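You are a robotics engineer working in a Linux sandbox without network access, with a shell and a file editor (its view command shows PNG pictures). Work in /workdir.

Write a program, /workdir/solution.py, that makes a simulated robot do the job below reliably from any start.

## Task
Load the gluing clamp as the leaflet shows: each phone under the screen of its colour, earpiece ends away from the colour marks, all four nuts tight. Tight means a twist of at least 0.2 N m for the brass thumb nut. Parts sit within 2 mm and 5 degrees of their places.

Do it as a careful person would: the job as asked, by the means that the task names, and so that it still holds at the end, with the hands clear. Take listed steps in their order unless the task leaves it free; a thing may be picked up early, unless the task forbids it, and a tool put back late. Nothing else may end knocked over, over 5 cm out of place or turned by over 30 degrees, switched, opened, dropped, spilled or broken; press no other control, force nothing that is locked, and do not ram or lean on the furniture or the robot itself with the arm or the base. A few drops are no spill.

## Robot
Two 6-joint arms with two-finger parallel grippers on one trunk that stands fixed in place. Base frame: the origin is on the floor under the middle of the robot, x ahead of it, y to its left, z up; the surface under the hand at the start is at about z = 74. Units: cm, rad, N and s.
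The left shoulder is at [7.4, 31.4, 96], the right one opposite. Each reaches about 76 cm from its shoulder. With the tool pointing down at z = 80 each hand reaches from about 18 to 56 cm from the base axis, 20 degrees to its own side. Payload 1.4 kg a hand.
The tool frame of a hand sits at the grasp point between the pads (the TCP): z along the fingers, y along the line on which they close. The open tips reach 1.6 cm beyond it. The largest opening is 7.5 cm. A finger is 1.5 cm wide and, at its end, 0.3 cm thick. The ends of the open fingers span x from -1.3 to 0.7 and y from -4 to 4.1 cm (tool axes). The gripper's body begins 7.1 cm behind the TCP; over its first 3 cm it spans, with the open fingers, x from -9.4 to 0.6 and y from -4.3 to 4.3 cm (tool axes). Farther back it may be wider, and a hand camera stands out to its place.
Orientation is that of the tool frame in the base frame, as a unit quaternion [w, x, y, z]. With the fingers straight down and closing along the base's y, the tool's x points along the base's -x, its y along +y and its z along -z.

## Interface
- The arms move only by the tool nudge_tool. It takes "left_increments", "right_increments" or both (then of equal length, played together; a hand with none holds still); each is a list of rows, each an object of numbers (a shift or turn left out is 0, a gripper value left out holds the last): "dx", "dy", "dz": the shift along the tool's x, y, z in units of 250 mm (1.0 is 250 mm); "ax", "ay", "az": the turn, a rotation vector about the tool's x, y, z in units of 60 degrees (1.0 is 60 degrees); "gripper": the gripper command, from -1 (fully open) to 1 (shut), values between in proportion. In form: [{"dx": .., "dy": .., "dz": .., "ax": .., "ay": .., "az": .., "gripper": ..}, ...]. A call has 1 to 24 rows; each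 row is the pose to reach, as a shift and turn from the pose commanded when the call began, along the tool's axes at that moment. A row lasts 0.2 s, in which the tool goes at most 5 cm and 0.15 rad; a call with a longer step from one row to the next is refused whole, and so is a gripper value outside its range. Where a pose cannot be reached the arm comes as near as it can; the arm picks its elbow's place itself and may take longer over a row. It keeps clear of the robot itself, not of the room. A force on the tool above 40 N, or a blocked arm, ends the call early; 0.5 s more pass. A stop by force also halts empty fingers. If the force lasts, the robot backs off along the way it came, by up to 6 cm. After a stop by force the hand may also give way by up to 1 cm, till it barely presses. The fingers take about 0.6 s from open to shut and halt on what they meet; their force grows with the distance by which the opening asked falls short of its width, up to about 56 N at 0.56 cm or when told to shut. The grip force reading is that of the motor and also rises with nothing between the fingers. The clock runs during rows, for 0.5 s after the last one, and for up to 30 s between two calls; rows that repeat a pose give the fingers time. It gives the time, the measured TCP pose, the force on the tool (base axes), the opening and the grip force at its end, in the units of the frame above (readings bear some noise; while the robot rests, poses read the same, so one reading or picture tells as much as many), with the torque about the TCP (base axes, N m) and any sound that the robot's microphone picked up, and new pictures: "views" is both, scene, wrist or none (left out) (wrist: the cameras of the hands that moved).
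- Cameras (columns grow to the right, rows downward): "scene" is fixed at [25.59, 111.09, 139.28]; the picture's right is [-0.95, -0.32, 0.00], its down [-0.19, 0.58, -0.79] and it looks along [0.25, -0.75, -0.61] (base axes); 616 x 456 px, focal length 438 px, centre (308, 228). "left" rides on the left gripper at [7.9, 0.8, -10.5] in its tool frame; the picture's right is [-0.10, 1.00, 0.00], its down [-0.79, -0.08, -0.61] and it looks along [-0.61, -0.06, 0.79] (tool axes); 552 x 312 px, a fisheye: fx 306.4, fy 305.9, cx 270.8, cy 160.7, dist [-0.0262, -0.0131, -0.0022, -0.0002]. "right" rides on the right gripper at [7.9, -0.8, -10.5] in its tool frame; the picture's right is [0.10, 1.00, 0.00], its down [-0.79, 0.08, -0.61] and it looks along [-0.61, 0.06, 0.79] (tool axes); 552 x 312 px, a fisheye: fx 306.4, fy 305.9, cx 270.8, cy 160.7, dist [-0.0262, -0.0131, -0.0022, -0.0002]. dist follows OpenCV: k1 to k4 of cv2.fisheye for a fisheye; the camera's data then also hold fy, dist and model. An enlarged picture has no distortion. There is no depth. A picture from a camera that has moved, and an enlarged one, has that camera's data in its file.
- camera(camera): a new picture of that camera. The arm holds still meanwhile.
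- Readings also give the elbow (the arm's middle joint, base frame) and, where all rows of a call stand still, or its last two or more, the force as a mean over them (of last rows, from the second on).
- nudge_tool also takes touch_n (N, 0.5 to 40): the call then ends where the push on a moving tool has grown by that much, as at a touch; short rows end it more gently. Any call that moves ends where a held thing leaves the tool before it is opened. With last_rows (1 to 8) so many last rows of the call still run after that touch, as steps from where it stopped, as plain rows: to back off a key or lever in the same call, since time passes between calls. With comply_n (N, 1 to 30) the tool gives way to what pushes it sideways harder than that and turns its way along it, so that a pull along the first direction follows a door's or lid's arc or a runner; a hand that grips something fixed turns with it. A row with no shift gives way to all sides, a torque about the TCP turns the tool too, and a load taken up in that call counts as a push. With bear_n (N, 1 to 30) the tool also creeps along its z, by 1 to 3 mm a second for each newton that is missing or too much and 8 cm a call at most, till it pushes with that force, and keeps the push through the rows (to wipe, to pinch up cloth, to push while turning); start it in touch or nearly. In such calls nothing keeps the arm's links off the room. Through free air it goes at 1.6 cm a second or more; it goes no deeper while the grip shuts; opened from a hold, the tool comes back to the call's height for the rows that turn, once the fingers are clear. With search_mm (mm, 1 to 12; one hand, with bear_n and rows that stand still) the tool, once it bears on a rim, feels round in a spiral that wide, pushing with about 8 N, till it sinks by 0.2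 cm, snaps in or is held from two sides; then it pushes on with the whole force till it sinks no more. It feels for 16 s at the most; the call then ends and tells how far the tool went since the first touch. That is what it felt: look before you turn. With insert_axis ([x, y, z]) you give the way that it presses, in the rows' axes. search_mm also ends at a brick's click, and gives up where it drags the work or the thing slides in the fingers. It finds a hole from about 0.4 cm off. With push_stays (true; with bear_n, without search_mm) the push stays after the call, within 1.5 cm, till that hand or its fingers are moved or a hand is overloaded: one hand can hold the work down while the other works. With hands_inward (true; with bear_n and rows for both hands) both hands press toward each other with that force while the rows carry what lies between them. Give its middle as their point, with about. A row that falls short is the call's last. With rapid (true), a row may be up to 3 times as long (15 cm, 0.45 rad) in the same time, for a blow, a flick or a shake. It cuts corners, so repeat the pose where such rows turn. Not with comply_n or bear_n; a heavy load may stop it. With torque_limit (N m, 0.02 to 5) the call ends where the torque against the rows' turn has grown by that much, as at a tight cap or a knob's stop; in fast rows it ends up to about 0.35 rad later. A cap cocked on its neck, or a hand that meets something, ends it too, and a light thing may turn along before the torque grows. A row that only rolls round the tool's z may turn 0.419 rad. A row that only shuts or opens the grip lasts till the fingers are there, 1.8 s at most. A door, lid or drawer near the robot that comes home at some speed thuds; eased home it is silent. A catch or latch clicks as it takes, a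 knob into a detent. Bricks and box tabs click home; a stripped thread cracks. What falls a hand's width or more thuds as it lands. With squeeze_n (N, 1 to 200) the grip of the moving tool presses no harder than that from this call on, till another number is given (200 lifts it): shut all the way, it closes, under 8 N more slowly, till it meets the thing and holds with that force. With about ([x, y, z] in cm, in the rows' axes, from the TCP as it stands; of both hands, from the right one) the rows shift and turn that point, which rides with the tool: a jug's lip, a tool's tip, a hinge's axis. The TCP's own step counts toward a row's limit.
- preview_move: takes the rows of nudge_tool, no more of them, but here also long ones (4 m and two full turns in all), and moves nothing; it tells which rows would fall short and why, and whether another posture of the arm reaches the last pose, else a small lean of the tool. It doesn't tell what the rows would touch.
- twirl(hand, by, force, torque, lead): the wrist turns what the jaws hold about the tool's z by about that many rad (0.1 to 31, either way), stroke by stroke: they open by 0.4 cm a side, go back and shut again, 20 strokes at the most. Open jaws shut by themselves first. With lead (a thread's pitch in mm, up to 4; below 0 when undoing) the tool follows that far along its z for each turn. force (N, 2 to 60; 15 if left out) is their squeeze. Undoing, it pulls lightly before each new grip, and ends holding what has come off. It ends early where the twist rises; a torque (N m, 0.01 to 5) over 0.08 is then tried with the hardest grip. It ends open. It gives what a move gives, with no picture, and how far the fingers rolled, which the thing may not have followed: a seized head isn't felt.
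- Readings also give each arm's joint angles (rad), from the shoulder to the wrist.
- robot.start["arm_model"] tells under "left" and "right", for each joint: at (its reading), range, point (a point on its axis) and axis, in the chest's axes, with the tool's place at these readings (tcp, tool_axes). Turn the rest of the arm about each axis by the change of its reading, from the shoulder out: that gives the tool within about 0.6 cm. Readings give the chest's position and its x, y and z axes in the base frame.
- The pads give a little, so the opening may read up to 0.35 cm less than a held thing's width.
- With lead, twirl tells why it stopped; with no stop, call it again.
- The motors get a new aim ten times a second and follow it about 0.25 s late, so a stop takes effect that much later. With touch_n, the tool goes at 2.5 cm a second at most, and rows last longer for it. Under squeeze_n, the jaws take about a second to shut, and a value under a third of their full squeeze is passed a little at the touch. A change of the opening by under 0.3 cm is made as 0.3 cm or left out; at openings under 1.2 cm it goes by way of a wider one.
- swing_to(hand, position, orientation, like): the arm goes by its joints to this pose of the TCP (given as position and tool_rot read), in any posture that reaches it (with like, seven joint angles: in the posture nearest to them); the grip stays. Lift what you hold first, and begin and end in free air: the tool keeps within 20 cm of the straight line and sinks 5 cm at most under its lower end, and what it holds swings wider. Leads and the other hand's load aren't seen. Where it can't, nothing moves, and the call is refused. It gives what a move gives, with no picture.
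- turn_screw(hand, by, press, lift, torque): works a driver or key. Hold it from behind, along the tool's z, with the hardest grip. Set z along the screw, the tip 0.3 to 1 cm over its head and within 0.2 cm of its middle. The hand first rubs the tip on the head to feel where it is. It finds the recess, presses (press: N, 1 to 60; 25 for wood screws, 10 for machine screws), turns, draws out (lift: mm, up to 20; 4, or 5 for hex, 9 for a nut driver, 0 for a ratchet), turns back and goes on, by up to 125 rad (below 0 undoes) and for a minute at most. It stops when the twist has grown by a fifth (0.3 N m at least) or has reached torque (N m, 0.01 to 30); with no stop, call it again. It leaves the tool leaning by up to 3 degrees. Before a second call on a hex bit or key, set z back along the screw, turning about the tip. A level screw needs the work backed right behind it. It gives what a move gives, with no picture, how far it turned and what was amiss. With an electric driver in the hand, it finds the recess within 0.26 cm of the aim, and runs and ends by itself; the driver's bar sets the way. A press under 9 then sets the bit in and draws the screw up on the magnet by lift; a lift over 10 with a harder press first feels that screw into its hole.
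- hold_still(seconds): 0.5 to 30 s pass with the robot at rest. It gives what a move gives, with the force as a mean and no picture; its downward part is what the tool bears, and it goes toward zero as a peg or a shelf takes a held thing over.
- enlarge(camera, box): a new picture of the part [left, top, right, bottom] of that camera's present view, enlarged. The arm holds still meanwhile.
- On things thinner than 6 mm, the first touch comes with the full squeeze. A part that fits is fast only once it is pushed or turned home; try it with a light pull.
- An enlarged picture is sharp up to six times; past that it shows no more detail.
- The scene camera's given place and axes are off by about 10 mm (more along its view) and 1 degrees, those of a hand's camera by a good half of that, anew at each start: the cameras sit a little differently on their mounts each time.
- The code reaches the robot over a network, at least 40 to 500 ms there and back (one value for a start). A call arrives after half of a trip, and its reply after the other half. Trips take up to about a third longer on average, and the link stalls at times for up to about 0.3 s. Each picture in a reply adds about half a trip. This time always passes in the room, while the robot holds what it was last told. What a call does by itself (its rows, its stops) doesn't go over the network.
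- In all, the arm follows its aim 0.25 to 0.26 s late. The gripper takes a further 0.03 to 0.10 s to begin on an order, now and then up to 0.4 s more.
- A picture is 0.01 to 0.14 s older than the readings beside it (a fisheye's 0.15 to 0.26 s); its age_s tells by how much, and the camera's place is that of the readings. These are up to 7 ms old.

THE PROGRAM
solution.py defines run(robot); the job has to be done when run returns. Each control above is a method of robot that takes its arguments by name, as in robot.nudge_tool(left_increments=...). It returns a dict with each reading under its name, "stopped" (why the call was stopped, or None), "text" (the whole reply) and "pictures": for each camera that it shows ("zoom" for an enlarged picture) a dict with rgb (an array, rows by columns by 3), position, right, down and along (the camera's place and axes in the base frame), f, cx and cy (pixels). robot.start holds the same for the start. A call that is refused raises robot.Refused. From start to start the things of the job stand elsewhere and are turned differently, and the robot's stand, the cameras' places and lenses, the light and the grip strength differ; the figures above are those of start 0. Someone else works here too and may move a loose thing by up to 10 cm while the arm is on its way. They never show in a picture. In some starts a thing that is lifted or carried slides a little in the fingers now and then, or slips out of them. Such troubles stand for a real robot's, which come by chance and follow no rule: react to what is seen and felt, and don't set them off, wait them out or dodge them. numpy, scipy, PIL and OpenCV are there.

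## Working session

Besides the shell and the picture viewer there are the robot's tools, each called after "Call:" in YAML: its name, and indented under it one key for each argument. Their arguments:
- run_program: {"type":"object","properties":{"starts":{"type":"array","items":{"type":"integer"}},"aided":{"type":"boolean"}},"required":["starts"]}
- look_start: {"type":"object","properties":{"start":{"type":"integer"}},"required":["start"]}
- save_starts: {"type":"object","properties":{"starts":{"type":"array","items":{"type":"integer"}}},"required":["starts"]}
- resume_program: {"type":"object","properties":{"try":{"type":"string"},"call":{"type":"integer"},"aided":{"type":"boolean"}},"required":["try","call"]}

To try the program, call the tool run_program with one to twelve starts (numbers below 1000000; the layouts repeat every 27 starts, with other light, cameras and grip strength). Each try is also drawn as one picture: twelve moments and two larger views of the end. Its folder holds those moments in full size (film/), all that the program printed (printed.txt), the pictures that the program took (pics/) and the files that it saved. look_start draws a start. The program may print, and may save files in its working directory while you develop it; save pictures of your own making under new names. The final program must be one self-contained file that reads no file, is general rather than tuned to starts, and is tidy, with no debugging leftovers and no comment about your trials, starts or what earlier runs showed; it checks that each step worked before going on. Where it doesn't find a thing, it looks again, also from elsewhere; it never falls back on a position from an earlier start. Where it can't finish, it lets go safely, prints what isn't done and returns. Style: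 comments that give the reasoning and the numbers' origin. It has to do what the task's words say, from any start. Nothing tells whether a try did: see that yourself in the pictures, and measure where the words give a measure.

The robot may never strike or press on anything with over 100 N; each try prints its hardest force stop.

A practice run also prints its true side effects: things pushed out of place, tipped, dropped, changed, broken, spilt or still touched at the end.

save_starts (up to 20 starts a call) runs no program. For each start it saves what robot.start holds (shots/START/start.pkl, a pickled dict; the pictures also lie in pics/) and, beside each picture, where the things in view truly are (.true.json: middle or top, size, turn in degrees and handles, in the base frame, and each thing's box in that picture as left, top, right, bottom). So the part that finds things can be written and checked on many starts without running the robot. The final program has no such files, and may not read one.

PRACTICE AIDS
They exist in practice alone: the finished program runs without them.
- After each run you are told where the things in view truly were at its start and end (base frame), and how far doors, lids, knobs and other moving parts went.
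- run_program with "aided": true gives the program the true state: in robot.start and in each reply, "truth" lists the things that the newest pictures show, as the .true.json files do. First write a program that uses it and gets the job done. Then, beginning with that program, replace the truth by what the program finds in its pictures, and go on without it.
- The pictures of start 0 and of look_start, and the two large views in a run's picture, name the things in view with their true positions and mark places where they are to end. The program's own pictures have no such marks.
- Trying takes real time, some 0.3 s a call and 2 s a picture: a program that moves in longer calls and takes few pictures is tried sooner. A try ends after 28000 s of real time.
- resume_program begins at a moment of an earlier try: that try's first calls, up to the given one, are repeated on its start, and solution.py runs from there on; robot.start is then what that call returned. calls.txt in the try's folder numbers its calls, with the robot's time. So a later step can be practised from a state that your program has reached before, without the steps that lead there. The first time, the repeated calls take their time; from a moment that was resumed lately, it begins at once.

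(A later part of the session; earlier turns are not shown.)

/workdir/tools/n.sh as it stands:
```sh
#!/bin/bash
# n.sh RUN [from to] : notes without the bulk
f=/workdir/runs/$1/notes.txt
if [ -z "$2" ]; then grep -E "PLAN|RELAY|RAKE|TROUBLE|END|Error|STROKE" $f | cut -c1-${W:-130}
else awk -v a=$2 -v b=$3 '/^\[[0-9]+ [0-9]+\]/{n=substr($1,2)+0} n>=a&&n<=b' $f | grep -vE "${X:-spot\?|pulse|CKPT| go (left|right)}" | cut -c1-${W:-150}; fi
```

View /workdir/tmp/a.png

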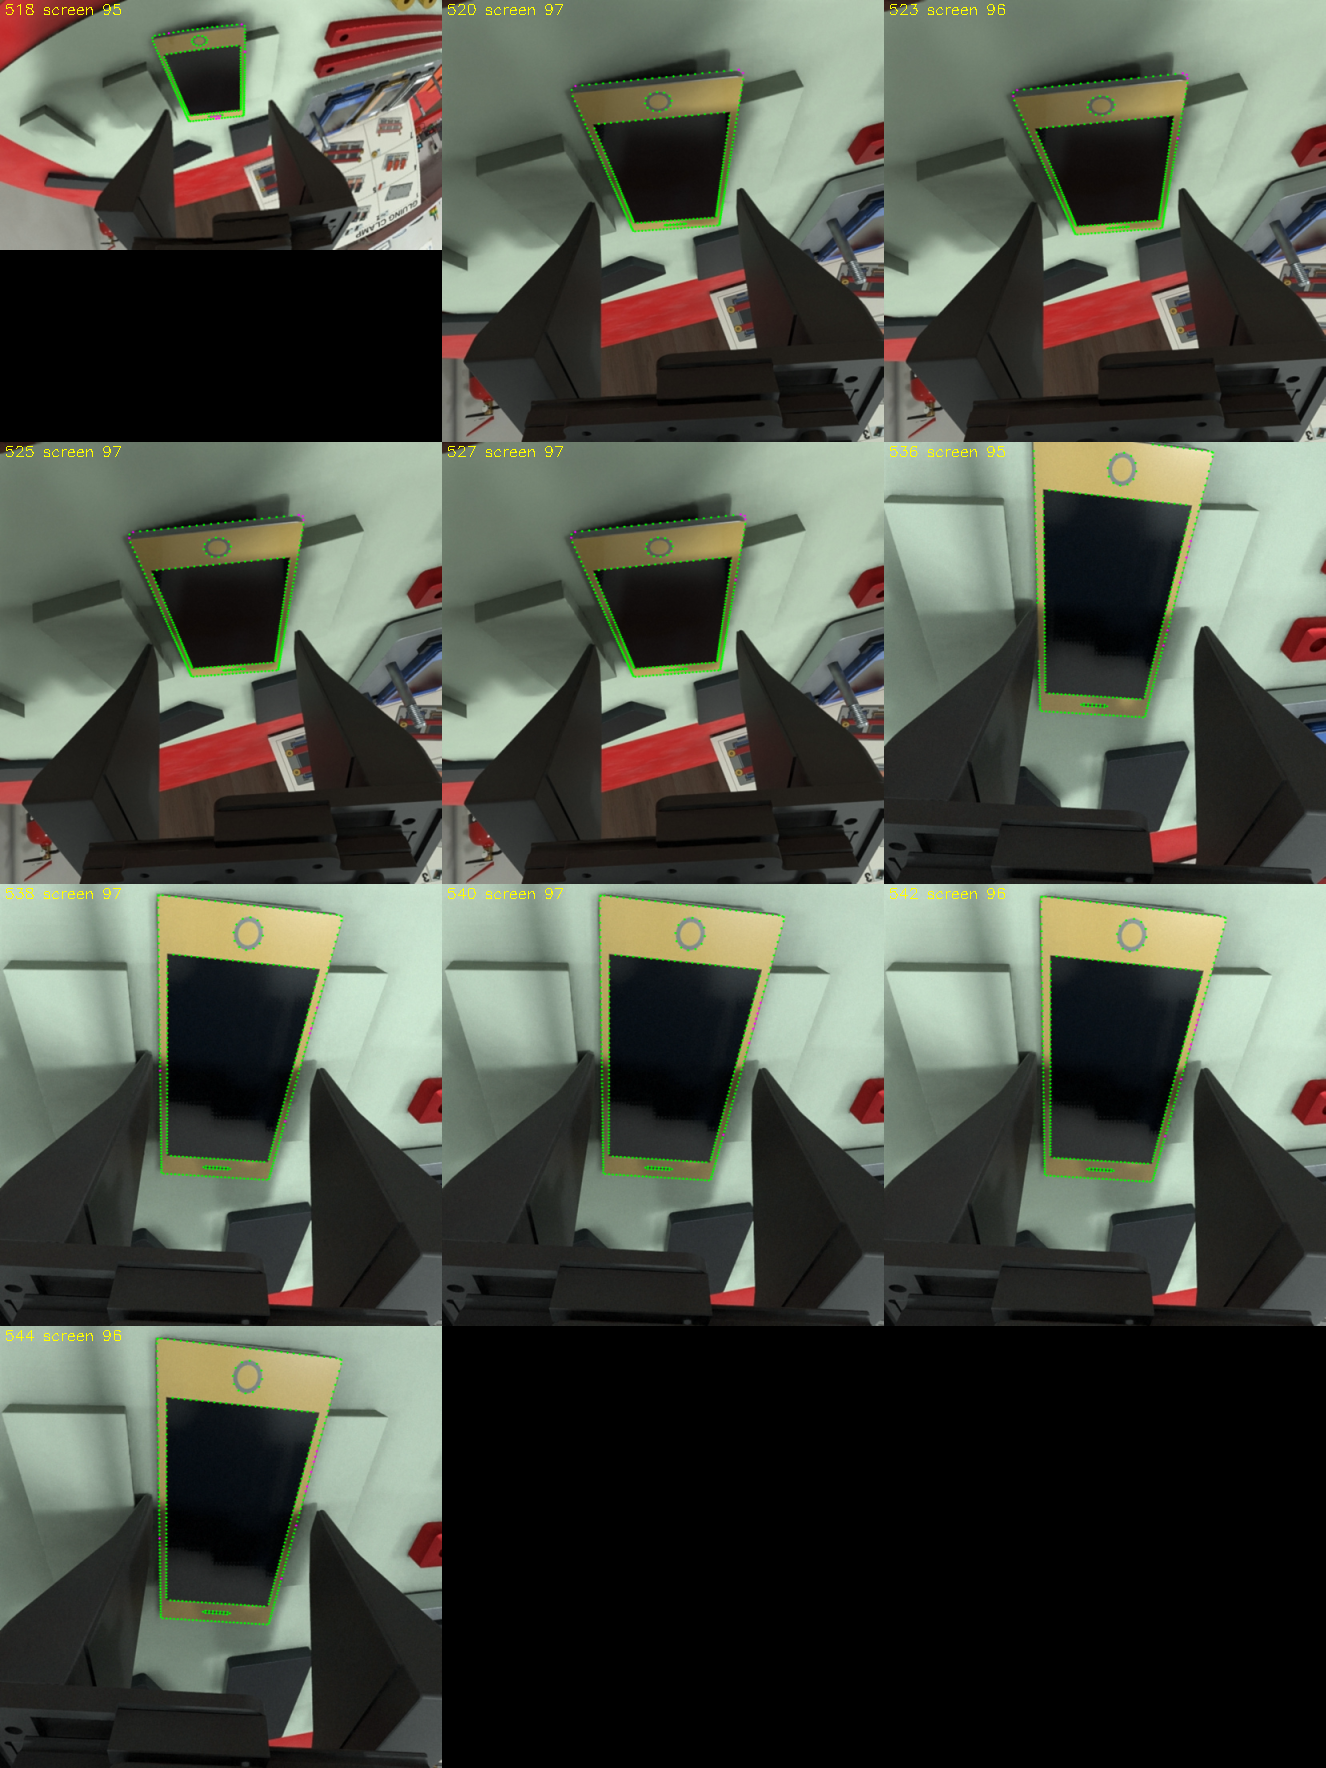

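```bash
cd /workdir && X='spot|CKPT| go |  bed|INSPECT|held' W=200 tools/n.sh 031_start41 61 215 | cut -c1-165
```

```text
[61 180] stock 
  pad [57.23 36.60 74.64] -0 t1 n10 v2.54 
  white screen [41.50 -5.47 75.17] -0 t0 n11 v2.43 
  bar [39.11 15.50 74.93] 91 t1 n10 v1.97 
  nut [34.24 18.76 75.38] -0 t0 n9 v1.95 
  nut [34.77  7.68 75.54] 1 t0 n9 v1.88 
  bar [43.76 15.48 74.85] 91 t1 n8 v1.78 
  platen [57.83 -5.63 74.59] -0 t1 n8 v1.60 
  blue phone [43.96 57.21 74.74] 82 t1 n8 v1.56 
  nut [34.43 12.01 75.42] -0 t0 n8 v1.54 
  gold phone [40.95 36.49 74.51] 0 t0 n7 v1.48 
  blue screen [ 41.60 -14.39  75.22] 1 t1 n8 v1.44 
  white phone [41.52 45.37 74.49] -0 t1 n6 v1.35 
  nut [33.46 28.43 75.40] -0 t0 n5 v1.23 
  pad [60.75 45.34 74.72] 154 t1 n4 v0.99 
  pad [55.43 58.49 74.92] 107 t1 n6 v0.89 
  platen [ 56.28 -31.89  74.45] 37 t3 n4 v0.84 
  platen [ 57.41 -17.02  74.58] 115 t1 n4 v0.67 
  gold screen [ 41.67 -23.57  75.06] 0 t0 n2 v0.25 
  white screen [ 41.15 -23.74  75.40] -1 t2 n1 v0.08 - 
  bar [41.27 15.41 75.12] 101 t1 n1 v0.07 - 
  bar [38.71 17.31 74.70] 90 t1 n1 v0.06 -
[61 180] direct cost 0.11
[61 180] PLAN white phone [41.52 45.37 74.49] to [0.00 8.40 0.62] hold [-1.40  0.00  1.18] 8.00 roll 0.00
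[65 204] hop [ 0.13 -0.05  0.84 -0.12 -0.21  0.03] [-0.41 -0.33 -0.26] [-0.06 -0.26 -0.43 -0.05  0.08 -0.02] [0.41 1.55 0.85 0.77 0.68 0.84]
[66 205] pulse [ 0.00  0.00  0.00 -0.82  0.00  0.00] [ 0.09 -0.09 -0.01 -0.88  0.02  0.05]
[68 207] pulse [0.00 0.00 0.00 0.37 0.78 0.00] [ 0.06 -0.02  0.02  0.28  0.57  0.06]
[69 208] pulse [0.00 0.00 0.00 0.00 0.33 0.00] [ 0.09 -0.01  0.00 -0.01  0.38 -0.03]
[70 210] lower 1.21 3.70 [-0.70 -0.26 -1.37 -0.01  0.04  0.00] [-2.1, -0.9, 1.5]
[71 210] before grip 172.00 [-0.02  0.08  0.01  0.02 -0.00 -0.00]
[73 213] gripped 5.55 15.80 [ 0.01  0.13  0.06  0.02 -0.00  0.00]
[75 215] carry at 78.33 78.33
[78 222] miss [ 0.03 -0.05  2.12  0.14  0.25 -0.07]
[79 226] hop [ 0.16  0.06  0.39 -0.20  0.13 -0.15] [-0.15 -0.07 -0.21] [-0.14 -0.44 -0.54  0.08  0.01  0.06] [0.43 1.51 0.78 0.76 0.70 0.82]
[80 227] pulse [ 0.00  0.00  0.00 -0.12  0.34  0.00] [ 0.04 -0.12  0.02 -0.36  0.28  0.00]
[81 229] pulse [0.00 0.00 0.00 0.23 0.17 0.26] [ 0.06 -0.00 -0.01  0.01  0.19  0.13]
[82 230] pulse [0.00 0.00 0.00 0.23 0.16 0.00] [-0.05  0.00  0.01  0.40  0.22  0.03]
[83 231] pulse [ 0.00  0.00  0.00 -0.18 -0.20  0.00] [-0.03 -0.01 -0.00 -0.00 -0.20 -0.00]
[84 232] pulse [ 0.00  0.00  0.00 -0.18 -0.00  0.00] [ 0.01  0.00 -0.00 -0.00 -0.00  0.00]
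[85 234] pulse [ 0.00  0.00  0.00 -0.17 -0.00  0.00] [-0.02  0.03  0.24 -0.02 -0.01 -0.06]
[86 235] pulse [ 0.00  0.00  0.00 -0.36 -0.00  0.00] [ 0.00 -0.03 -0.02 -0.40  0.03 -0.00]
[87 235] miss [ 0.31  0.00  0.72  0.39 -1.17 -0.17]
[88 237] lower 0.72 2.99 [-0.37  0.07 -0.60  0.00  0.01  0.00] [-4.9, 0.3, 0.6]
[89 237] miss [-0.01  0.06  0.23  0.30 -0.34 -0.16]
[91 239] miss [ 0.02  0.06  0.17  0.36  0.04 -0.14]
[92 240] eased [ 0.08 -0.01 -0.05]
[94 242]   free 0.90 0.89 [ 0.09  0.02  0.00  0.05 -0.09 -0.13]
[94 242] CHECK white phone [ 0.09  0.02  0.00  0.01 -0.05 -0.14]
[95 245] direct cost 0.27
[95 245] PLAN gold phone [40.95 36.49 74.51] to [0.00 0.00 0.62] hold [-1.90  0.00  1.18] 8.00 roll 0.11
[98 253] hop [-0.21 -0.31 -0.55  0.53 -0.10 -0.02] [0.24 0.14 0.36] [-0.03 -0.36 -0.01 -0.21  0.06  0.07] [0.40 1.53 0.86 0.84 0.68 0.82]
[100 254] pulse [ 0.00  0.00  0.00  0.38 -0.00 -0.00] [ 0.09 -0.10 -0.05  0.16  0.13  0.09]
[101 256] pulse [ 0.00  0.00  0.00  0.29 -0.00 -0.00] [ 0.04 -0.01  0.02  0.15  0.00  0.02]
[102 258] lower 2.28 5.61 [-1.24 -0.28 -2.19 -0.01  0.07 -0.00] [-1.3, -0.3, 3.2]
[103 258] before grip 172.00 [-0.06  0.10 -0.06 -0.00  0.02  0.00]
[105 261] gripped 5.87 16.20 [-0.03  0.09  0.01  0.00  0.01  0.00]
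[107 263] carry at 78.26 78.26
[110 270] miss [-0.27  0.09  1.82  0.32  0.47  0.05]
[111 273] hop [0.06 0.67 0.49 0.06 0.04 0.02] [-0.46  0.09 -0.76] [-0.06 -0.89 -0.11 -0.26  0.04  0.06] [0.41 1.40 0.77 0.84 0.69 0.82]
[112 277] hop [ 0.06  0.38 -0.22 -0.03  0.02  0.30] [-0.01 -0.06 -0.23] [-0.09 -1.09  0.00 -0.25  0.03 -0.09] [0.42 1.35 0.79 0.83 0.69 0.86]
[113 278] pulse [ 0.00  0.00  0.00  0.22  0.14 -0.27] [ 0.01 -0.22 -0.33  0.15  0.20 -0.55]
[114 279] pulse [ 0.00  0.00  0.00  0.33 -0.00  0.30] [ 0.03  0.13 -0.29  0.42  0.02  0.19]
[115 281] pulse [0.00 0.00 0.00 0.13 0.00 0.00] [-0.01 -0.03  0.62 -0.26  0.00  0.06]
[116 281] miss [ 0.24 -0.07  0.81 -0.02 -0.71 -0.18]
[117 282] pulse [ 0.00  0.00  0.00 -0.12  0.00  0.00] [-0.02 -0.04  0.42 -0.56 -0.02 -0.13]
[118 284] pulse [ 0.00  0.00  0.00  0.12 -0.00  0.29] [ 0.01 -0.02  0.08 -0.06  0.06  0.21]
[119 285] pulse [ 0.00  0.00  0.00  0.12 -0.00  0.00] [-0.04  0.03  0.79  0.10 -0.02 -0.02]
[120 288] hop [-0.16 -0.30  0.88 -0.10  0.08 -0.13] [-0.23  0.24 -0.11] [-0.01 -0.94 -0.40 -0.20 -0.01 -0.03] [0.40 1.39 0.69 0.82 0.70 0.84]
[121 290] pulse [ 0.00  0.00  0.00 -0.55 -0.55  0.00] [ 0.15 -0.14  0.09 -0.42 -0.49  0.12]
[122 291] pulse [ 0.00  0.00  0.00 -0.19  0.37 -0.00] [ 0.05  0.07 -0.88 -0.01  0.39 -0.00]
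[123 292] pulse [0.00 0.00 0.00 0.51 0.12 0.00] [ 0.07 -0.12  0.33  0.10  0.18 -0.03]
[124 294] pulse [0.00 0.00 0.00 0.16 0.17 0.00] [-0.07  0.01  0.30  0.03  0.05 -0.04]
[125 294] miss [ 0.43  0.07  1.14 -0.17 -1.24  0.18]
[126 296] pulse [ 0.00  0.00  0.00 -0.00 -0.62 -0.00] [-0.04  0.04 -0.12  0.03 -0.58  0.01]
[127 297] pulse [ 0.00  0.00  0.00 -0.00 -0.17 -0.00] [ 0.04  0.03 -0.21  0.04 -0.15  0.03]
[128 298] pulse [ 0.00  0.00  0.00  0.12  0.00 -0.00] [ 0.09 -0.07  0.12  0.36 -0.00 -0.01]
[129 300] pulse [ 0.00  0.00  0.00 -0.33  0.39 -0.00] [ 0.04 -0.06 -0.32 -0.12  0.45  0.06]
[130 300] miss [ 0.54 -0.05  1.44 -0.49 -1.43  0.15]
[131 302] lower 1.44 3.72 [-0.38  0.16 -1.40  0.01  0.03 -0.00] [-2.9, 1.4, 1.0]
[132 302] miss [ 0.13  0.04  0.12 -0.07 -0.56  0.13]
[134 304] miss [ 0.13  0.04  0.11 -0.10 -0.60  0.13]
[135 305] eased [ 0.03 -0.03  0.06]
[136 309] hop [ 0.26 -0.54  0.22 -0.26  0.21  0.01] [ 0.12 -0.21  0.36] [-0.14 -0.66 -0.51 -0.07 -0.11 -0.03] [0.43 1.46 0.67 0.79 0.73 0.84]
[137 310] pulse [0.00 0.00 0.00 0.16 0.57 0.00] [ 0.10 -0.16  1.30 -0.09  0.49  0.06]
[138 311] pulse [ 0.00  0.00  0.00 -0.76  0.36  0.00] [ 0.04  0.02  0.02 -0.49  0.29  0.00]
[139 313] pulse [ 0.00  0.00  0.00 -0.28  0.18  0.00] [-0.05  0.02 -0.14 -0.05  0.18  0.02]
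[140 314] pulse [ 0.00  0.00  0.00 -0.12 -0.16  0.00] [-0.07  0.07 -0.40 -0.25 -0.31 -0.03]
[141 315] pulse [ 0.00  0.00  0.00  0.44 -0.00  0.00] [ 0.05 -0.10 -0.18  0.38 -0.02 -0.03]
[142 317] pulse [0.00 0.00 0.00 0.20 0.00 0.00] [-0.03  0.06 -0.52  0.13 -0.06  0.04]
[143 318] pulse [0.00 0.00 0.00 0.46 0.00 0.00] [ 0.01 -0.08 -0.50  0.70  0.04  0.00]
[144 318] miss [ 0.50 -0.37  1.63  0.23 -2.01 -0.34]
[145 322] hop [-0.05  0.00  0.55  0.19 -0.11  0.06] [-0.32  0.10 -0.22] [-0.12 -0.67 -0.78 -0.16 -0.06 -0.06] [0.43 1.46 0.66 0.81 0.71 0.85]
[146 323] pulse [ 0.00  0.00  0.00 -0.58 -0.00 -0.00] [-0.01 -0.02  0.89 -1.73  0.00 -0.01]
[147 326] hop [-0.06  0.24  0.81 -0.81 -0.29 -0.02] [-0.12  0.00 -0.55] [-0.09 -0.78 -1.18  0.24  0.09 -0.05] [0.42 1.43 0.66 0.71 0.68 0.85]
[148 330] hop [ 0.03 -0.56 -0.40  0.13  0.13  0.14] [ 0.29 -0.08  0.65] [-0.10 -0.50 -0.98  0.17  0.02 -0.12] [0.42 1.50 0.71 0.73 0.69 0.87]
[149 331] pulse [ 0.00  0.00  0.00  0.24 -0.00 -0.00] [ 0.04 -0.10 -0.09  0.32  0.09  0.02]
[150 331] miss [ 0.63 -0.23  1.82 -0.37 -1.85  0.09]
[151 335] hop [-0.24  0.10  0.59  0.23 -0.14 -0.24] [-0.34  0.30 -0.32] [ 0.02 -0.56 -1.27  0.05  0.09 -0.00] [0.39 1.49 0.66 0.76 0.68 0.84]
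[152 336] pulse [ 0.00  0.00  0.00 -0.66 -0.60  0.00] [ 0.04 -0.14  0.02 -0.74 -0.30  0.08]
[153 338] pulse [ 0.00  0.00  0.00  0.00 -0.18  0.00] [ 0.03 -0.15 -1.01  0.02 -0.11  0.02]
[154 339] pulse [0.00 0.00 0.00 0.84 0.00 0.00] [-0.02 -0.00 -0.40  0.98 -0.08 -0.01]
[155 340] pulse [0.00 0.00 0.00 0.16 0.00 0.00] [ 0.10 -0.16 -1.29  0.48  0.04 -0.01]
[156 343] hop [-0.02 -0.11 -0.59 -0.14 -0.04 -0.14] [ 0.36 -0.08  0.34] [ 0.03 -0.50 -0.98  0.12  0.11  0.07] [0.39 1.50 0.73 0.74 0.67 0.82]
[157 345] pulse [ 0.00  0.00  0.00  0.62 -0.00  0.00] [ 0.14 -0.27 -0.09  0.12  0.08  0.01]
[158 346] pulse [0.00 0.00 0.00 0.60 0.31 0.00] [ 0.18  0.06 -0.23  0.56  0.47  0.07]
[159 346] miss [ 0.71 -0.03  1.69  0.04 -1.88 -0.06]
[160 348] lower 1.69 4.15 [-0.56  0.13 -1.60  0.01  0.03 -0.00] [-7.3, 2.3, 0.9]
[161 348] miss [ 0.20  0.07  0.22  0.52 -0.47 -0.06]
[162 350] eased [0.07 0.01 0.08]
[163 354] hop [ 0.18 -0.26  0.23  0.03  0.25  0.09] [-0.06 -0.08  0.13] [-0.06 -0.37 -1.09  0.11 -0.01  0.02] [0.41 1.53 0.71 0.74 0.70 0.83]
[164 355] pulse [ 0.00  0.00  0.00 -0.16  0.30  0.00] [ 0.06 -0.19 -1.20 -0.28  0.34  0.05]
[165 358] hop [ 0.15 -0.26  1.53 -0.69  0.06  0.20] [-0.37 -0.03 -0.42] [-0.14 -0.24 -1.49  0.45 -0.04 -0.08] [0.43 1.56 0.66 0.66 0.71 0.86]
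[166 360] pulse [ 0.00  0.00  0.00 -0.42  0.40 -0.00] [ 0.06 -0.11  0.01 -0.18  0.37  0.07]
[167 361] pulse [ 0.00  0.00  0.00 -0.24  0.22 -0.00] [ 0.05 -0.05 -0.10 -0.02  0.19  0.02]
[168 362] pulse [ 0.00  0.00  0.00 -0.14  0.18 -0.00] [-0.02 -0.01  0.01 -0.25  0.12 -0.02]
[169 364] pulse [ 0.00  0.00  0.00  0.10 -0.00 -0.00] [-0.03  0.01 -1.25  0.41 -0.06 -0.02]
[170 365] pulse [ 0.00  0.00  0.00  0.64 -0.00 -0.00] [-0.03 -0.22 -0.66  1.01  0.03  0.04]
[171 365] miss [ 0.56 -0.41  1.69  0.18 -1.99 -0.09]
[172 368] hop [-0.24  0.53 -1.60  0.90 -0.06 -0.15] [0.24 0.15 0.23] [-0.02 -0.51 -1.09  0.05 -0.01 -0.00] [0.40 1.50 0.76 0.76 0.70 0.84]
[173 370] pulse [ 0.00  0.00  0.00  0.28 -0.67  0.00] [ 0.06  0.15 -2.18  0.93 -0.52  0.05]
[174 373] hop [ 0.08  0.17 -0.73  0.01 -0.10  0.00] [ 0.24 -0.17  0.16] [-0.06 -0.59 -0.73  0.05  0.04 -0.01] [0.41 1.48 0.85 0.76 0.69 0.84]
[175 375] pulse [0.00 0.00 0.00 0.56 0.34 0.00] [ 0.17  0.27 -0.70  0.57  0.43  0.10]
[176 376] pulse [0.00 0.00 0.00 0.49 0.43 0.00] [ 0.06 -0.29 -1.51  0.38  0.46 -0.00]
[177 379] hop [ 0.12  0.17  1.13 -0.45  0.03  0.03] [-0.41  0.01 -0.62] [-0.12 -0.68 -1.13  0.27  0.02 -0.02] [0.43 1.46 0.75 0.70 0.69 0.84]
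[178 381] pulse [ 0.00  0.00  0.00 -0.37  0.34  0.00] [ 0.05  0.08 -0.26 -0.48  0.35  0.10]
[179 382] pulse [ 0.00  0.00  0.00  0.30  0.15 -0.00] [-0.00 -0.03  0.08 -0.03  0.11 -0.01]
[180 382] miss [ 0.28 -0.06  0.37  0.26 -1.03  0.03]
[181 386] hop [ 0.03 -1.33  1.33 -0.70  0.22  0.23] [ 0.09 -0.00  0.56] [-0.13 -0.28 -1.50  0.62 -0.09 -0.14] [0.43 1.56 0.66 0.62 0.72 0.87]
[182 387] pulse [ 0.00  0.00  0.00 -0.20 -0.14 -0.00] [ 0.04 -0.02 -0.48 -0.04 -0.42  0.04]
[183 390] hop [ 0.16 -0.16 -0.42  0.51  0.11  0.08] [-0.01 -0.12  0.32] [-0.21 -0.19 -1.29  0.37 -0.14 -0.18] [0.45 1.58 0.71 0.68 0.74 0.88]
[184 392] pulse [ 0.00  0.00  0.00 -0.16  0.37  0.00] [ 0.08 -0.16 -1.50  0.02  0.24  0.02]
[185 396] hop [-0.34 -0.18  1.16 -0.56 -0.40 -0.49] [-0.19  0.29 -0.33] [-0.04 -0.10 -1.50  0.65  0.06  0.07] [0.41 1.60 0.66 0.61 0.69 0.82]
[186 397] pulse [ 0.00  0.00  0.00 -0.28 -0.64  0.27] [ 0.09  0.05 -0.36  0.22 -0.15  0.42]
[187 399] pulse [ 0.00  0.00  0.00 -0.23 -0.23 -0.00] [ 0.06 -0.12 -0.83 -0.14  0.03 -0.03]
[188 400] pulse [ 0.00  0.00  0.00  0.55 -0.00 -0.00] [-0.01 -0.25 -1.07  0.78 -0.03 -0.01]
[189 400] miss [ 0.96 -0.17  1.82 -1.32  1.38  0.13]
[190 403] lower 1.82 4.43 [-0.17  0.11 -1.51  0.01  0.02  0.00] [-5.6, 1.8, 1.4]
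[191 403] miss [ 0.76 -0.12  0.42 -0.73 -0.22  0.15]
[192 405] eased [-0.07  0.00 -0.09]
[193 408] hop [ 0.03  1.03 -0.85  0.96 -0.04  0.15] [-0.32  0.04 -0.50] [-0.05 -0.50 -1.10  0.25  0.08 -0.01] [0.41 1.50 0.76 0.71 0.68 0.84]
[194 412] hop [0.09 0.43 0.03 0.36 0.17 0.11] [-0.30  0.04 -0.37] [-0.10 -0.72 -1.12  0.07 -0.01 -0.06] [0.42 1.44 0.76 0.75 0.70 0.85]
[195 413] pulse [ 0.00  0.00  0.00 -0.37  0.00 -0.00] [-0.02 -0.18  0.09 -0.87 -0.06  0.05]
[196 415] pulse [ 0.00  0.00  0.00  0.44  0.00 -0.00] [ 0.09 -0.02 -0.10  0.55  0.13 -0.02]
[197 416] pulse [ 0.00  0.00  0.00 -0.00  0.27 -0.00] [ 0.02  0.06 -0.59  0.10  0.26 -0.00]
[198 417] pulse [ 0.00  0.00  0.00  0.33  0.00 -0.00] [-0.06 -0.09  0.10  0.09  0.04  0.03]
[199 419] pulse [ 0.00  0.00  0.00  0.16 -0.14 -0.00] [-0.01  0.01 -0.31  0.21 -0.37  0.01]
[200 420] pulse [ 0.00  0.00  0.00  0.20  0.20 -0.00] [ 0.09 -0.05  0.07 -0.01  0.26 -0.02]
[201 420] miss [ 0.47 -0.15  1.06  0.01 -2.39  0.06]
[202 422] pulse [ 0.00  0.00  0.00  0.21  0.00 -0.00] [ 0.07 -0.03 -0.76  0.63 -0.02  0.03]
[203 423] pulse [ 0.00  0.00  0.00  0.17  0.25 -0.00] [-0.00  0.02 -0.09  0.02  0.29 -0.01]
[204 424] pulse [ 0.00  0.00  0.00  0.23 -0.00 -0.00] [ 0.03 -0.03  0.09 -0.02  0.08 -0.05]
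[205 426] pulse [ 0.00  0.00  0.00  0.18 -0.00  0.00] [ 0.03  0.02 -0.11  0.11 -0.00  0.02]
[206 427] pulse [0.00 0.00 0.00 0.16 0.00 0.00] [ 0.07 -0.04  0.11 -0.00  0.02  0.09]
[207 430] hop [-0.05  0.45 -0.35  0.18 -0.19 -0.19] [-0.06  0.02 -0.23] [-0.08 -0.95 -0.94 -0.02  0.09  0.03] [0.42 1.39 0.80 0.78 0.68 0.83]
[208 430] miss [ 0.26 -0.23  0.89 -0.29 -0.90 -0.22]
[209 432] pulse [ 0.00  0.00  0.00 -0.00  0.50  0.00] [-0.02 -0.05 -0.18  0.13  0.41  0.09]
[210 432] miss [ 0.32 -0.08  0.88  0.04 -1.00 -0.18]
[211 435] lower 0.88 3.06 [ 0.13 -0.04 -0.73  0.00  0.00 -0.00] [-2.3, 0.5, -0.5]
[212 435] miss [ 0.51 -0.11  0.29  0.02 -1.06 -0.20]
[213 437] eased [0.02 0.00 0.03]
[214 440] hop [-0.18 -1.09  1.39 -0.87 -0.07 -0.17] [0.10 0.13 0.33] [ 0.02 -0.55 -1.34  0.38  0.12  0.12] [0.39 1.49 0.70 0.68 0.67 0.81]
[215 441] pulse [ 0.00  0.00  0.00 -0.00 -0.48  0.00] [ 0.11 -0.05 -0.15  0.10 -0.37  0.13]
```

```bash
cd /workdir && ls && wc -l src/* && cat src/50_arm.py
```

```text
__pycache__
dev
pics
runs
shots
solution.py
src
src_bak_024
src_bak_027
src_bak_028
src_bak_029
src_bak_030
src_bak_031
start0
tmp
tools
   158 src/10_geom.py
   229 src/20_shapes.py
   255 src/30_vision.py
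    60 src/40_kin.py
   356 src/50_arm.py
   406 src/60_bench.py
   498 src/70_hands.py
   186 src/80_nuts.py
   336 src/90_job.py
  2484 total


class Trouble(Exception):
    """A step did not work out."""


class Short(Trouble):
    """The arm did not quite get to a row's pose."""


def tool_axes(yaw, tilt=0.0, lean=0.0):
    """Fingers down, the camera looking along `yaw`; `tilt` swings the tips that way, `lean` to its left."""
    return turn(z=yaw) @ turn(y=-tilt) @ turn(x=lean) @ turn(y=np.pi)


class Arm:
    """Commands an arm in joint space, since its friction and its errors are those of the joints."""

    # Measured friction, in degrees of command: a joint rests within BAND of BIAS, trails by that much
    # as it slides, and begins to move under a pulse of one row of KICK. All are corrected in use.
    BIAS = np.array([0, -0.2, -0.5, 0, 0, 0]) * DEG
    BAND = np.array([0.4, 1.55, 1.1, 0.7, 0.7, 0.8]) * DEG
    KICK = np.array([1.2, 3.2, 1.6, 1.2, 1.25, 1.3]) * DEG
    # The joints' turns in a hop: they raise the tool by 2.5 cm, and cancel each other sideways.
    HOP = np.array([1.2, -2.0, -2.0, 2.6, 2.6, 2.4]) * DEG
    SHOULDER = np.eye(6)[1]
    STIFFNESS = np.repeat((8000, 600), 3)  # N cm a rad, from the forces read as the command leads a blocked arm

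    def __init__(self, robot, side):
        self.robot, self.side, self.chain = robot, side, Chain(robot.start, side)
        self.bias, self.band, self.kick = self.BIAS, self.BAND, np.array([self.KICK] * 2)
        self.errors, self.aim, self.mat = np.zeros(15), None, None
        self.take(robot.start)
        # The mount as the robot takes it to be, and as measured against the fingers.
        self.mount = self.given_mount = inv(self.T) @ camera_pose(robot.start['pictures'][side])

    def take(self, reply):
        """The readings of the angles are good to 0.0006 rad; those of the position, to 0.01 cm, refine them."""
        self.reply, self.opening = reply, reply[self.side + '_opening']
        q, (w, x, y, z) = self.chain.angles(reply[self.side + '_joint angles']), reply[self.side + '_tool_rot']
        read = pose(reply[self.side + '_position'], Rotation.from_quat((x, y, z, w)).as_matrix())
        weights = np.repeat((0.0006 / 0.01, 1), 3)
        J, miss = self.chain.jacobian(q) * weights[:, None], gap(self.chain.forward(q), read) * weights
        self.q = q + np.linalg.solve(J.T @ J + np.eye(6), J.T @ miss)

    # The readings' errors: an offset at each joint, sag at the three pitch joints that grows with
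    # the hand's distance from them, and a small turn and shift of the hand.
    def bend(self, q, errors):
        out = self.chain.pivots(q).imag
        return errors[:6] + np.r_[0, errors[6:9] * (out[3] - out[:3]) / 30, 0, 0]

    def true(self, q, errors=None):
        errors = self.errors if errors is None else errors
        return self.chain.forward(q + self.bend(q, errors)) @ pose(errors[12:], rot(errors[9:12]))

    def solve(self, T):
        q = self.chain.inverse(T @ inv(pose(self.errors[12:], rot(self.errors[9:12]))))
        return q - self.bend(q - self.errors[:6], self.errors)

    @property
    def T(self):
        return self.true(self.q)

    def slack(self, q, bend=0.3):
        """How far the joints are from their ends, less room to command past the friction, in rad.

        The elbow keeps a bend; 0.3 rad of it costs only 0.6 cm of reach.
        """
        straight = -np.angle(self.chain.links[1] / self.chain.links[0])
        return min((q - self.chain.low).min() - 0.04, (self.chain.high - q).min() - 0.04, q[2] - straight - bend)

    def headroom(self, T, opening=7.5):
        """How far the hand is from where the robot's own body stops it or blocks its view.

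        As preview_move shows, balls on the fingers, camera and wrist keep off the trunk's beam and the arm's column.
        """
        read = self.chain.forward(self.solve(T))
        fingers = [(x, side * (opening / 2 + y), z, radius) for side in (-1, 1)
                   for x, y, z, radius in ((-7.5, 0.45, -5.4, 3.8), (-1, 0.95, -3.2, 3.3))]
        balls = np.array([(8.2, 0, -11.7, 3.6), (*-self.chain.hand, 5.8)] + fingers)
        centres, tip = apply(read, balls[:, :3]), apply(read, TIP)
        beam = norm(np.maximum(np.abs(centres) - (14.8, 42, 83.9), 0))
        column = norm((centres - self.chain.base)[:, :2]) - 7
        # Where the line of sight to the fingertips passes the beam's top.
        x, y, _ = tip + (centres[0] - tip) * ramp(85, tip[2], max(centres[0, 2], tip[2] + 0.1))
        return min((np.minimum(beam, column) - balls[:, 3]).min() - 0.6, max(x - 18.5, abs(y) - 46))

    def reaches(self, T, bend=0.3):
        return self.slack(self.solve(T), bend) > 0 and self.headroom(T) > 0

    def within_reach(self, T, bend=0.3):
        """The pose, shifted toward the arm's base or away from it as far as it has to be."""
        inward = unit((self.chain.base - T[:3, 3]) * (1, 1, 0))
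        shifted = (shift(*d * inward) @ T for d in sorted(np.arange(-10, 30, 0.5), key=abs))
        return next((near for near in shifted if self.reaches(near, bend)), T)

    def polar(self, azimuth, radius, z, yaw=0, tilt=0):
        """A pose about the arm's base; angles are in degrees, toward the robot's middle."""
        inward = -np.sign(self.chain.base[1]) * DEG
        return (pose(self.chain.base) @ turn(z=inward * azimuth) @ shift(radius, 0, z)
                @ tool_axes(inward * yaw, tilt * DEG))

    def bearing(self, point):
        x, y = (point - self.chain.base)[:2]
        return np.arctan2(y, x)

    def view(self, point, distance, yaw, tilt=0.0):
        """A pose that shows the point in the free part of the picture, 0.2 rad above the fingertips."""
        return pose(point) @ tool_axes(yaw, tilt) @ pose(-apply(self.mount, distance * unit(np.array([0, -0.2, 1]))))

    def sync(self):
        """Rows count from the commanded pose, which is unknown after a stop; this sets it anew."""
        T = self.chain.forward(self.q)
        self.aim, (x, y, z, w) = self.q, Rotation.from_matrix(T[:3, :3]).as_quat()
        with suppress(self.robot.Refused):
            self.take(self.robot.swing_to(hand=self.side, position=T[:3, 3].tolist(), orientation=[w, x, y, z]))

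    def row(self, aim):
        step = inv(self.chain.forward(self.aim)) @ self.chain.forward(aim)
        values = np.r_[step[:3, 3] / 25, rotvec(step[:3, :3]) / (60 * DEG)].tolist()
        return dict(zip(('dx', 'dy', 'dz', 'ax', 'ay', 'az'), values))

    def play(self, aims, opening=None, **options):
        """One row for each set of joint angles, or more where a step would be too long."""
        if self.aim is None:
            self.sync()
        steps = [self.aim]
        for aim in np.clip(aims, self.chain.low + 0.005, self.chain.high - 0.005):
            d = gap(self.chain.forward(steps[-1]), self.chain.forward(aim))
            steps += list(np.linspace(steps[-1], aim, int(max(norm(d[:3]) / 4.5, norm(d[3:]) / 0.14)) + 2)[1:])
        jaws = {} if opening is None else {'gripper': float(np.clip(1 - opening / 3.75, -1, 1))}
        for first in range(1, len(steps), 24):
            part = steps[first:first + 24]
            rows = [{**self.row(aim), **jaws} for aim in part]
            try:
                self.take(self.robot.nudge_tool(**{self.side + '_increments': rows}, **options))
            except self.robot.Refused as refusal:
                self.aim = None
                raise Trouble(f'the {self.side} arm refused a move: {refusal}')
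            fault = self.reply['stopped'] or [text for key, text in self.reply.items() if 'out of reach' in key]
            self.aim = None if fault else part[-1]
            if fault:
                raise (Trouble if self.reply['stopped'] else Short)(f'the {self.side} arm stopped: {fault}')

    def path(self, a, b, speed):
        """Rows from a to b: the TCP goes straight, eased at both ends, and turns as the joints would."""
        A, B = self.true(a), self.true(b)
        swing = np.abs(b - a)
        n = int(1.5 * max(norm(B[:3, 3] - A[:3, 3]) / speed, norm(swing[[0, 4, 5]]) / 0.14,
                          abs((b - a)[1:4].sum()) / 0.14)) + 2
        rows = []
        for t in (1 - np.cos(np.pi * np.arange(1, n) / n)) / 2:
            T = self.true(a + t * (b - a))
            q = self.solve(pose(A[:3, 3] + t * (B - A)[:3, 3], T[:3, :3]))
            rows.append(q if self.slack(q) > -0.1 else a + t * (b - a))
        return rows + [b]

    def friction(self, q):
        """The shoulder's grows with its load, and so with the reach; BAND holds at 42 cm."""
        radius = norm((self.chain.forward(q)[:3, 3] - self.chain.base)[:2])
        return self.band * (1, max(radius, 30) / 42, 1, 1, 1, 1)

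    def learn(self, miss, sense, gain):
        """Corrects by what turns in these senses fell short. Loads change often, the friction hardly."""
        miss = gain * np.abs(sense) * miss.clip(-0.8 * DEG, 0.8 * DEG)
        self.bias = np.clip(self.bias + miss, self.BIAS - DEG, self.BIAS + DEG)
        self.band = np.clip(self.band + 0.25 * sense * miss, 0.6 * self.BAND, 1.6 * self.BAND)

    @property
    def rest(self):
        """The command under which no joint creeps, and the arm neither presses nor springs when a load goes."""
        return self.q + self.bias

    def lead(self, rows):
        """Adds the friction to each joint in the sense in which it last turned; also gives the last senses."""
        aims, mark, sense = [], self.q, np.zeros(6)
        for q in rows:
            turned = np.abs(q - mark) > 0.1 * DEG
            sense, mark = np.where(turned, np.sign(q - mark), sense), np.where(turned, q, mark)
            aims.append(q + self.bias + sense * self.friction(q))
        return aims, sense

    def strain(self, q, force):
        """How far the command has to lead the joints for the fingertips to exert the force."""
        lever = self.chain.axes(q) @ TIP
        return self.chain.jacobian(q).T @ np.r_[force, np.cross(lever, force)] / self.STIFFNESS

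    def joints_for(self, goal):
        q = self.solve(goal)
        if self.slack(q) < -0.12:
            raise Trouble(f'the {self.side} arm does not reach {goal[:3, 3].round(1)}')
        return q

    def rows_through(self, goals, speed):
        rows = [self.q]
        for goal in goals:
            rows += self.path(rows[-1], self.joints_for(goal), speed)
        return rows[1:]

    def follow(self, rows, **options):
        """Runs through the joint angles and comes to rest."""
        track = np.array([self.q, *rows])
        aims, sense = self.lead(rows)
        self.play(aims + aims[-1:] * 2, **options)
        # Only a joint that ends on a long turn in one sense shows how it trails.
        self.learn(track[-1] - self.q, sense * (sense * (track[-1] - track[-4:][0]) > 2 * DEG), 0.25)

    def go(self, *goals, speed=4.0, **options):
        """Moves through the poses at up to `speed` cm a row."""
        rows = self.rows_through(goals, speed)
        try:
            self.follow(rows, **options)
        except Short:
            # A row on the way that fell short of the robot's own body does no harm if the goal is reached.
            self.follow(self.rows_through(goals[-1:], speed), **options)
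        note('go', self.side, rows[-1], 'miss', (self.q - rows[-1]) / DEG, gap(goals[-1], self.T)[:3])  # dev

    def hop(self, q):
        """Rises, first by the shoulder alone so as to drag nothing, and comes down onto the joint angles.

        Every joint ends on a turn in a known sense, which repeats to about 0.07 cm.
        """
        away, friction = np.sign(self.HOP), self.friction(q)
        # Near the robot's own body, the top of the hop may be cut short.
        with suppress(Short):
            self.play([self.rest - self.SHOULDER * (friction + 2 * DEG)] * 2
                      + [q + self.bias - away * friction + share * (self.HOP + 2 * away * friction)
                         for share in (1, 1, 1, 0.83, 0.67, 0.5, 0.33, 0.17, 0, 0, 0)])
        self.learn(q - self.q, -away, 0.5)
        note('hop', (self.q - q) / DEG, gap(self.true(q), self.T)[:3], self.bias / DEG, self.band / DEG)  # dev

    def pulse(self, turns):
        """Turns joints by less than their friction: a pulse moves one by about half its excess."""
        before, sense = self.q, np.sign(turns)
        which = (sense > 0).astype(int), range(6)
        self.play([self.rest + sense * self.kick[which] + turns / 0.55, self.rest, self.rest])
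        short = sense * (turns - (self.q - before))
        stuck = sense * (self.q - before) < 0.04 * DEG
        self.kick[which] += np.where(stuck & (sense != 0), 0.12 * DEG, np.clip(0.6 * short, -0.15 * DEG, 0.1 * DEG))
        self.kick = self.kick.clip(0.6 * self.KICK, 1.5 * self.KICK)
        note('pulse', turns / DEG, (self.q - before) / DEG)  # dev

    def turns_to(self, held, goal):
        """Turns of the shoulder and the wrist that give a frame on the tool the goal's place and heading."""
        T, joints, turns = self.T @ held, [1, 3, 4, 5], np.zeros(6)
        J = np.array([gap(T, self.true(self.q + d) @ held) for d in 1e-4 * np.eye(6)[joints]]).T / 1e-4
        turns[joints] = np.linalg.solve(J[[0, 1, 2, 5]], gap(T, goal)[[0, 1, 2, 5]])
        return turns

    def line_up(self, held, goal, height, within):
        """Sets the arm so that the shoulder alone will lower a frame on the tool onto the goal.

        Hops bring it near, and pulses of the wrist `within` so many cm. Tells whether it had to move.
        """
        over, hops, moves = self.joints_for(goal @ inv(held)) - self.shoulder_turn(height), 0, 0
        while moves < 8:
            turns = self.turns_to(held, goal)
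            askew = norm(gap(goal, self.true(self.q + turns) @ held)[3:]) > 0.025 or abs(turns[3:]).max() > 2 * DEG
            # The levers, in cm, by which the wrist's joints move the ends of a part.
            turns *= np.abs(turns) * (0, 0, 0, 30, 24, 12) > within
            if hops < 3 and (askew or not -0.45 < (self.T @ held - goal)[2, 3] - height < 0.7):
                hops += 1
                self.hop(over)
            elif turns.any():
                self.pulse(turns.clip(-3 * DEG, 3 * DEG))
            else:
                break
            moves += 1
        return moves > 0

    def shoulder_turn(self, depth):
        return self.SHOULDER * 0.01 * depth / (self.T - self.true(self.q + 0.01 * self.SHOULDER))[2, 3]

    def lower(self, depth):
        """Sinks by the shoulder alone, a little past the depth: the soft arm then presses with 1 to 3 N."""
        # From rest, the shoulder needs 0.8 degrees more than its friction to set off.
        push = self.SHOULDER * (np.maximum(self.shoulder_turn(depth) + 0.3 * DEG, 0.9 * DEG) + self.friction(self.q))
        before = self.T  # dev
        self.play(self.rest + np.outer((0.5, 0.7, 0.85, 1, 1, 1), push))
        note('lower', depth, push[1] / DEG, gap(before, self.T), self.reply[self.side + '_ft_force'])  # dev

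    def lower_further(self, depth):
        """While its command still leads, the shoulder follows in steps as small as 0.3 degrees."""
        self.play([self.aim + self.shoulder_turn(depth)] * 2)

    def wiggle(self, size):
        """Works the tool that many cm to and fro in a star, under the standing push, so that a hole finds its stud.

        The swivel and the wrist's pitch do it, on levers of about 48 and 22 cm: they have little friction.
        """
        middle, joints, aims = self.aim, np.eye(6)[[0, 3]], []
        for way, share in (((1, 0), 1), ((0, 1), 1), ((1, 1), 0.8), ((1, -1), 0.8), ((1, 1), 0.2)):
            swing = way * (self.band[[0, 3]] + share * size / np.array([48, 22])) @ joints
            aims += [middle + swing] * 2 + [middle - swing] * 2
        before = self.T  # dev
        # At full stretch a swing may fall short.
        with suppress(Short):
            self.play(aims + [middle] * 2)
        note('wiggle', size, gap(before, self.T) * [1, 1, 1, 57, 57, 57])  # dev

    def drag(self, way):
        """Pulls a heavy thing along. The arm is soft, so each joint is commanded ahead by all that it has lagged."""
        start, lead, length = self.T, np.zeros(6), norm(way)
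        for _ in range(30):
            done = (self.T - start)[:3, 3] @ unit(way)
            if done > length - 0.25 or np.abs(lead).max() > 0.45:
                break
            q = self.solve(shift(*unit(way) * min(done + 0.8, length)) @ start)
            with suppress(Short):
                self.play([q + self.bias + lead] * 3)
            lead += 0.9 * (q - self.q)
            note('drag', done, lead / DEG, gap(start, self.T) * [1, 1, 1, 57, 57, 57], self.reply[self.side + '_ft_force'])  # dev
        with suppress(Short):
            self.play([self.rest + share * lead for share in (0.6, 0.3, 0, 0)])

    def relax(self):
        self.play([self.rest])

    def ease(self):
        """Takes back half the shoulder's lead, which keeps it from sinking; all of it would let the elbow slip."""
        self.play(self.aim + np.outer((0.25, 0.5), self.SHOULDER * (self.rest - self.aim)))

    def grip(self, opening, squeeze=200):
        # An arm that is held back by what it grips counts as falling short.
        with suppress(Short):
            self.play([self.rest if self.aim is None else self.aim], opening, squeeze_n=squeeze)

    def look(self, box=None):
        if box is None:
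            reply, name = self.robot.camera(camera=self.side), self.side
        else:
            reply, name = self.robot.enlarge(camera=self.side, box=[int(v) for v in box]), 'zoom'
        picture = Picture(reply['pictures'][name])
        picture.arm, picture.q, picture.opening = self, self.q, self.opening
        picture.n = LOG and LOG.n  # dev
        return self.locate(picture)

    def settle_in(self, pictures):
        """Takes the white balance from the mat, and the camera's place from the fingers in its view."""
        self.mat, fingers = mat_colour(pictures), make_fingers(self.opening)
        for picture in pictures:
            picture.T, picture.hand = self.given_mount, []
        # The camera's given place is off by about 0.6 cm along each axis; the search covers four times that.
        trust, shifts = (0.5, 0.5, 0.008, 0.008), prism(grid(-2.2, 2.2, -2.2, 2.2, 0.55), -0.9, 0.9)
        found = max((fit(pictures, fingers, pose(p), 0.4, trust) for p in shifts), key=lambda s: s.share)
        found = max((found, fit(pictures, fingers, pose(found.T[:3, 3]), 0.2, trust)), key=lambda s: s.share)
        note('fingers', self.side, found.share, gap(np.eye(4), found.T))  # dev
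        if found.share > 0.5:
            self.mount = inv(found.T) @ self.given_mount

    def locate(self, picture):
        """Gives a picture its camera's pose by the errors as now known."""
        T = self.true(picture.q)
        picture.T, picture.mat = T @ self.mount, self.mat
        picture.hand = [(body, T) for body in finger_bodies(picture.opening)]
        return picture
```

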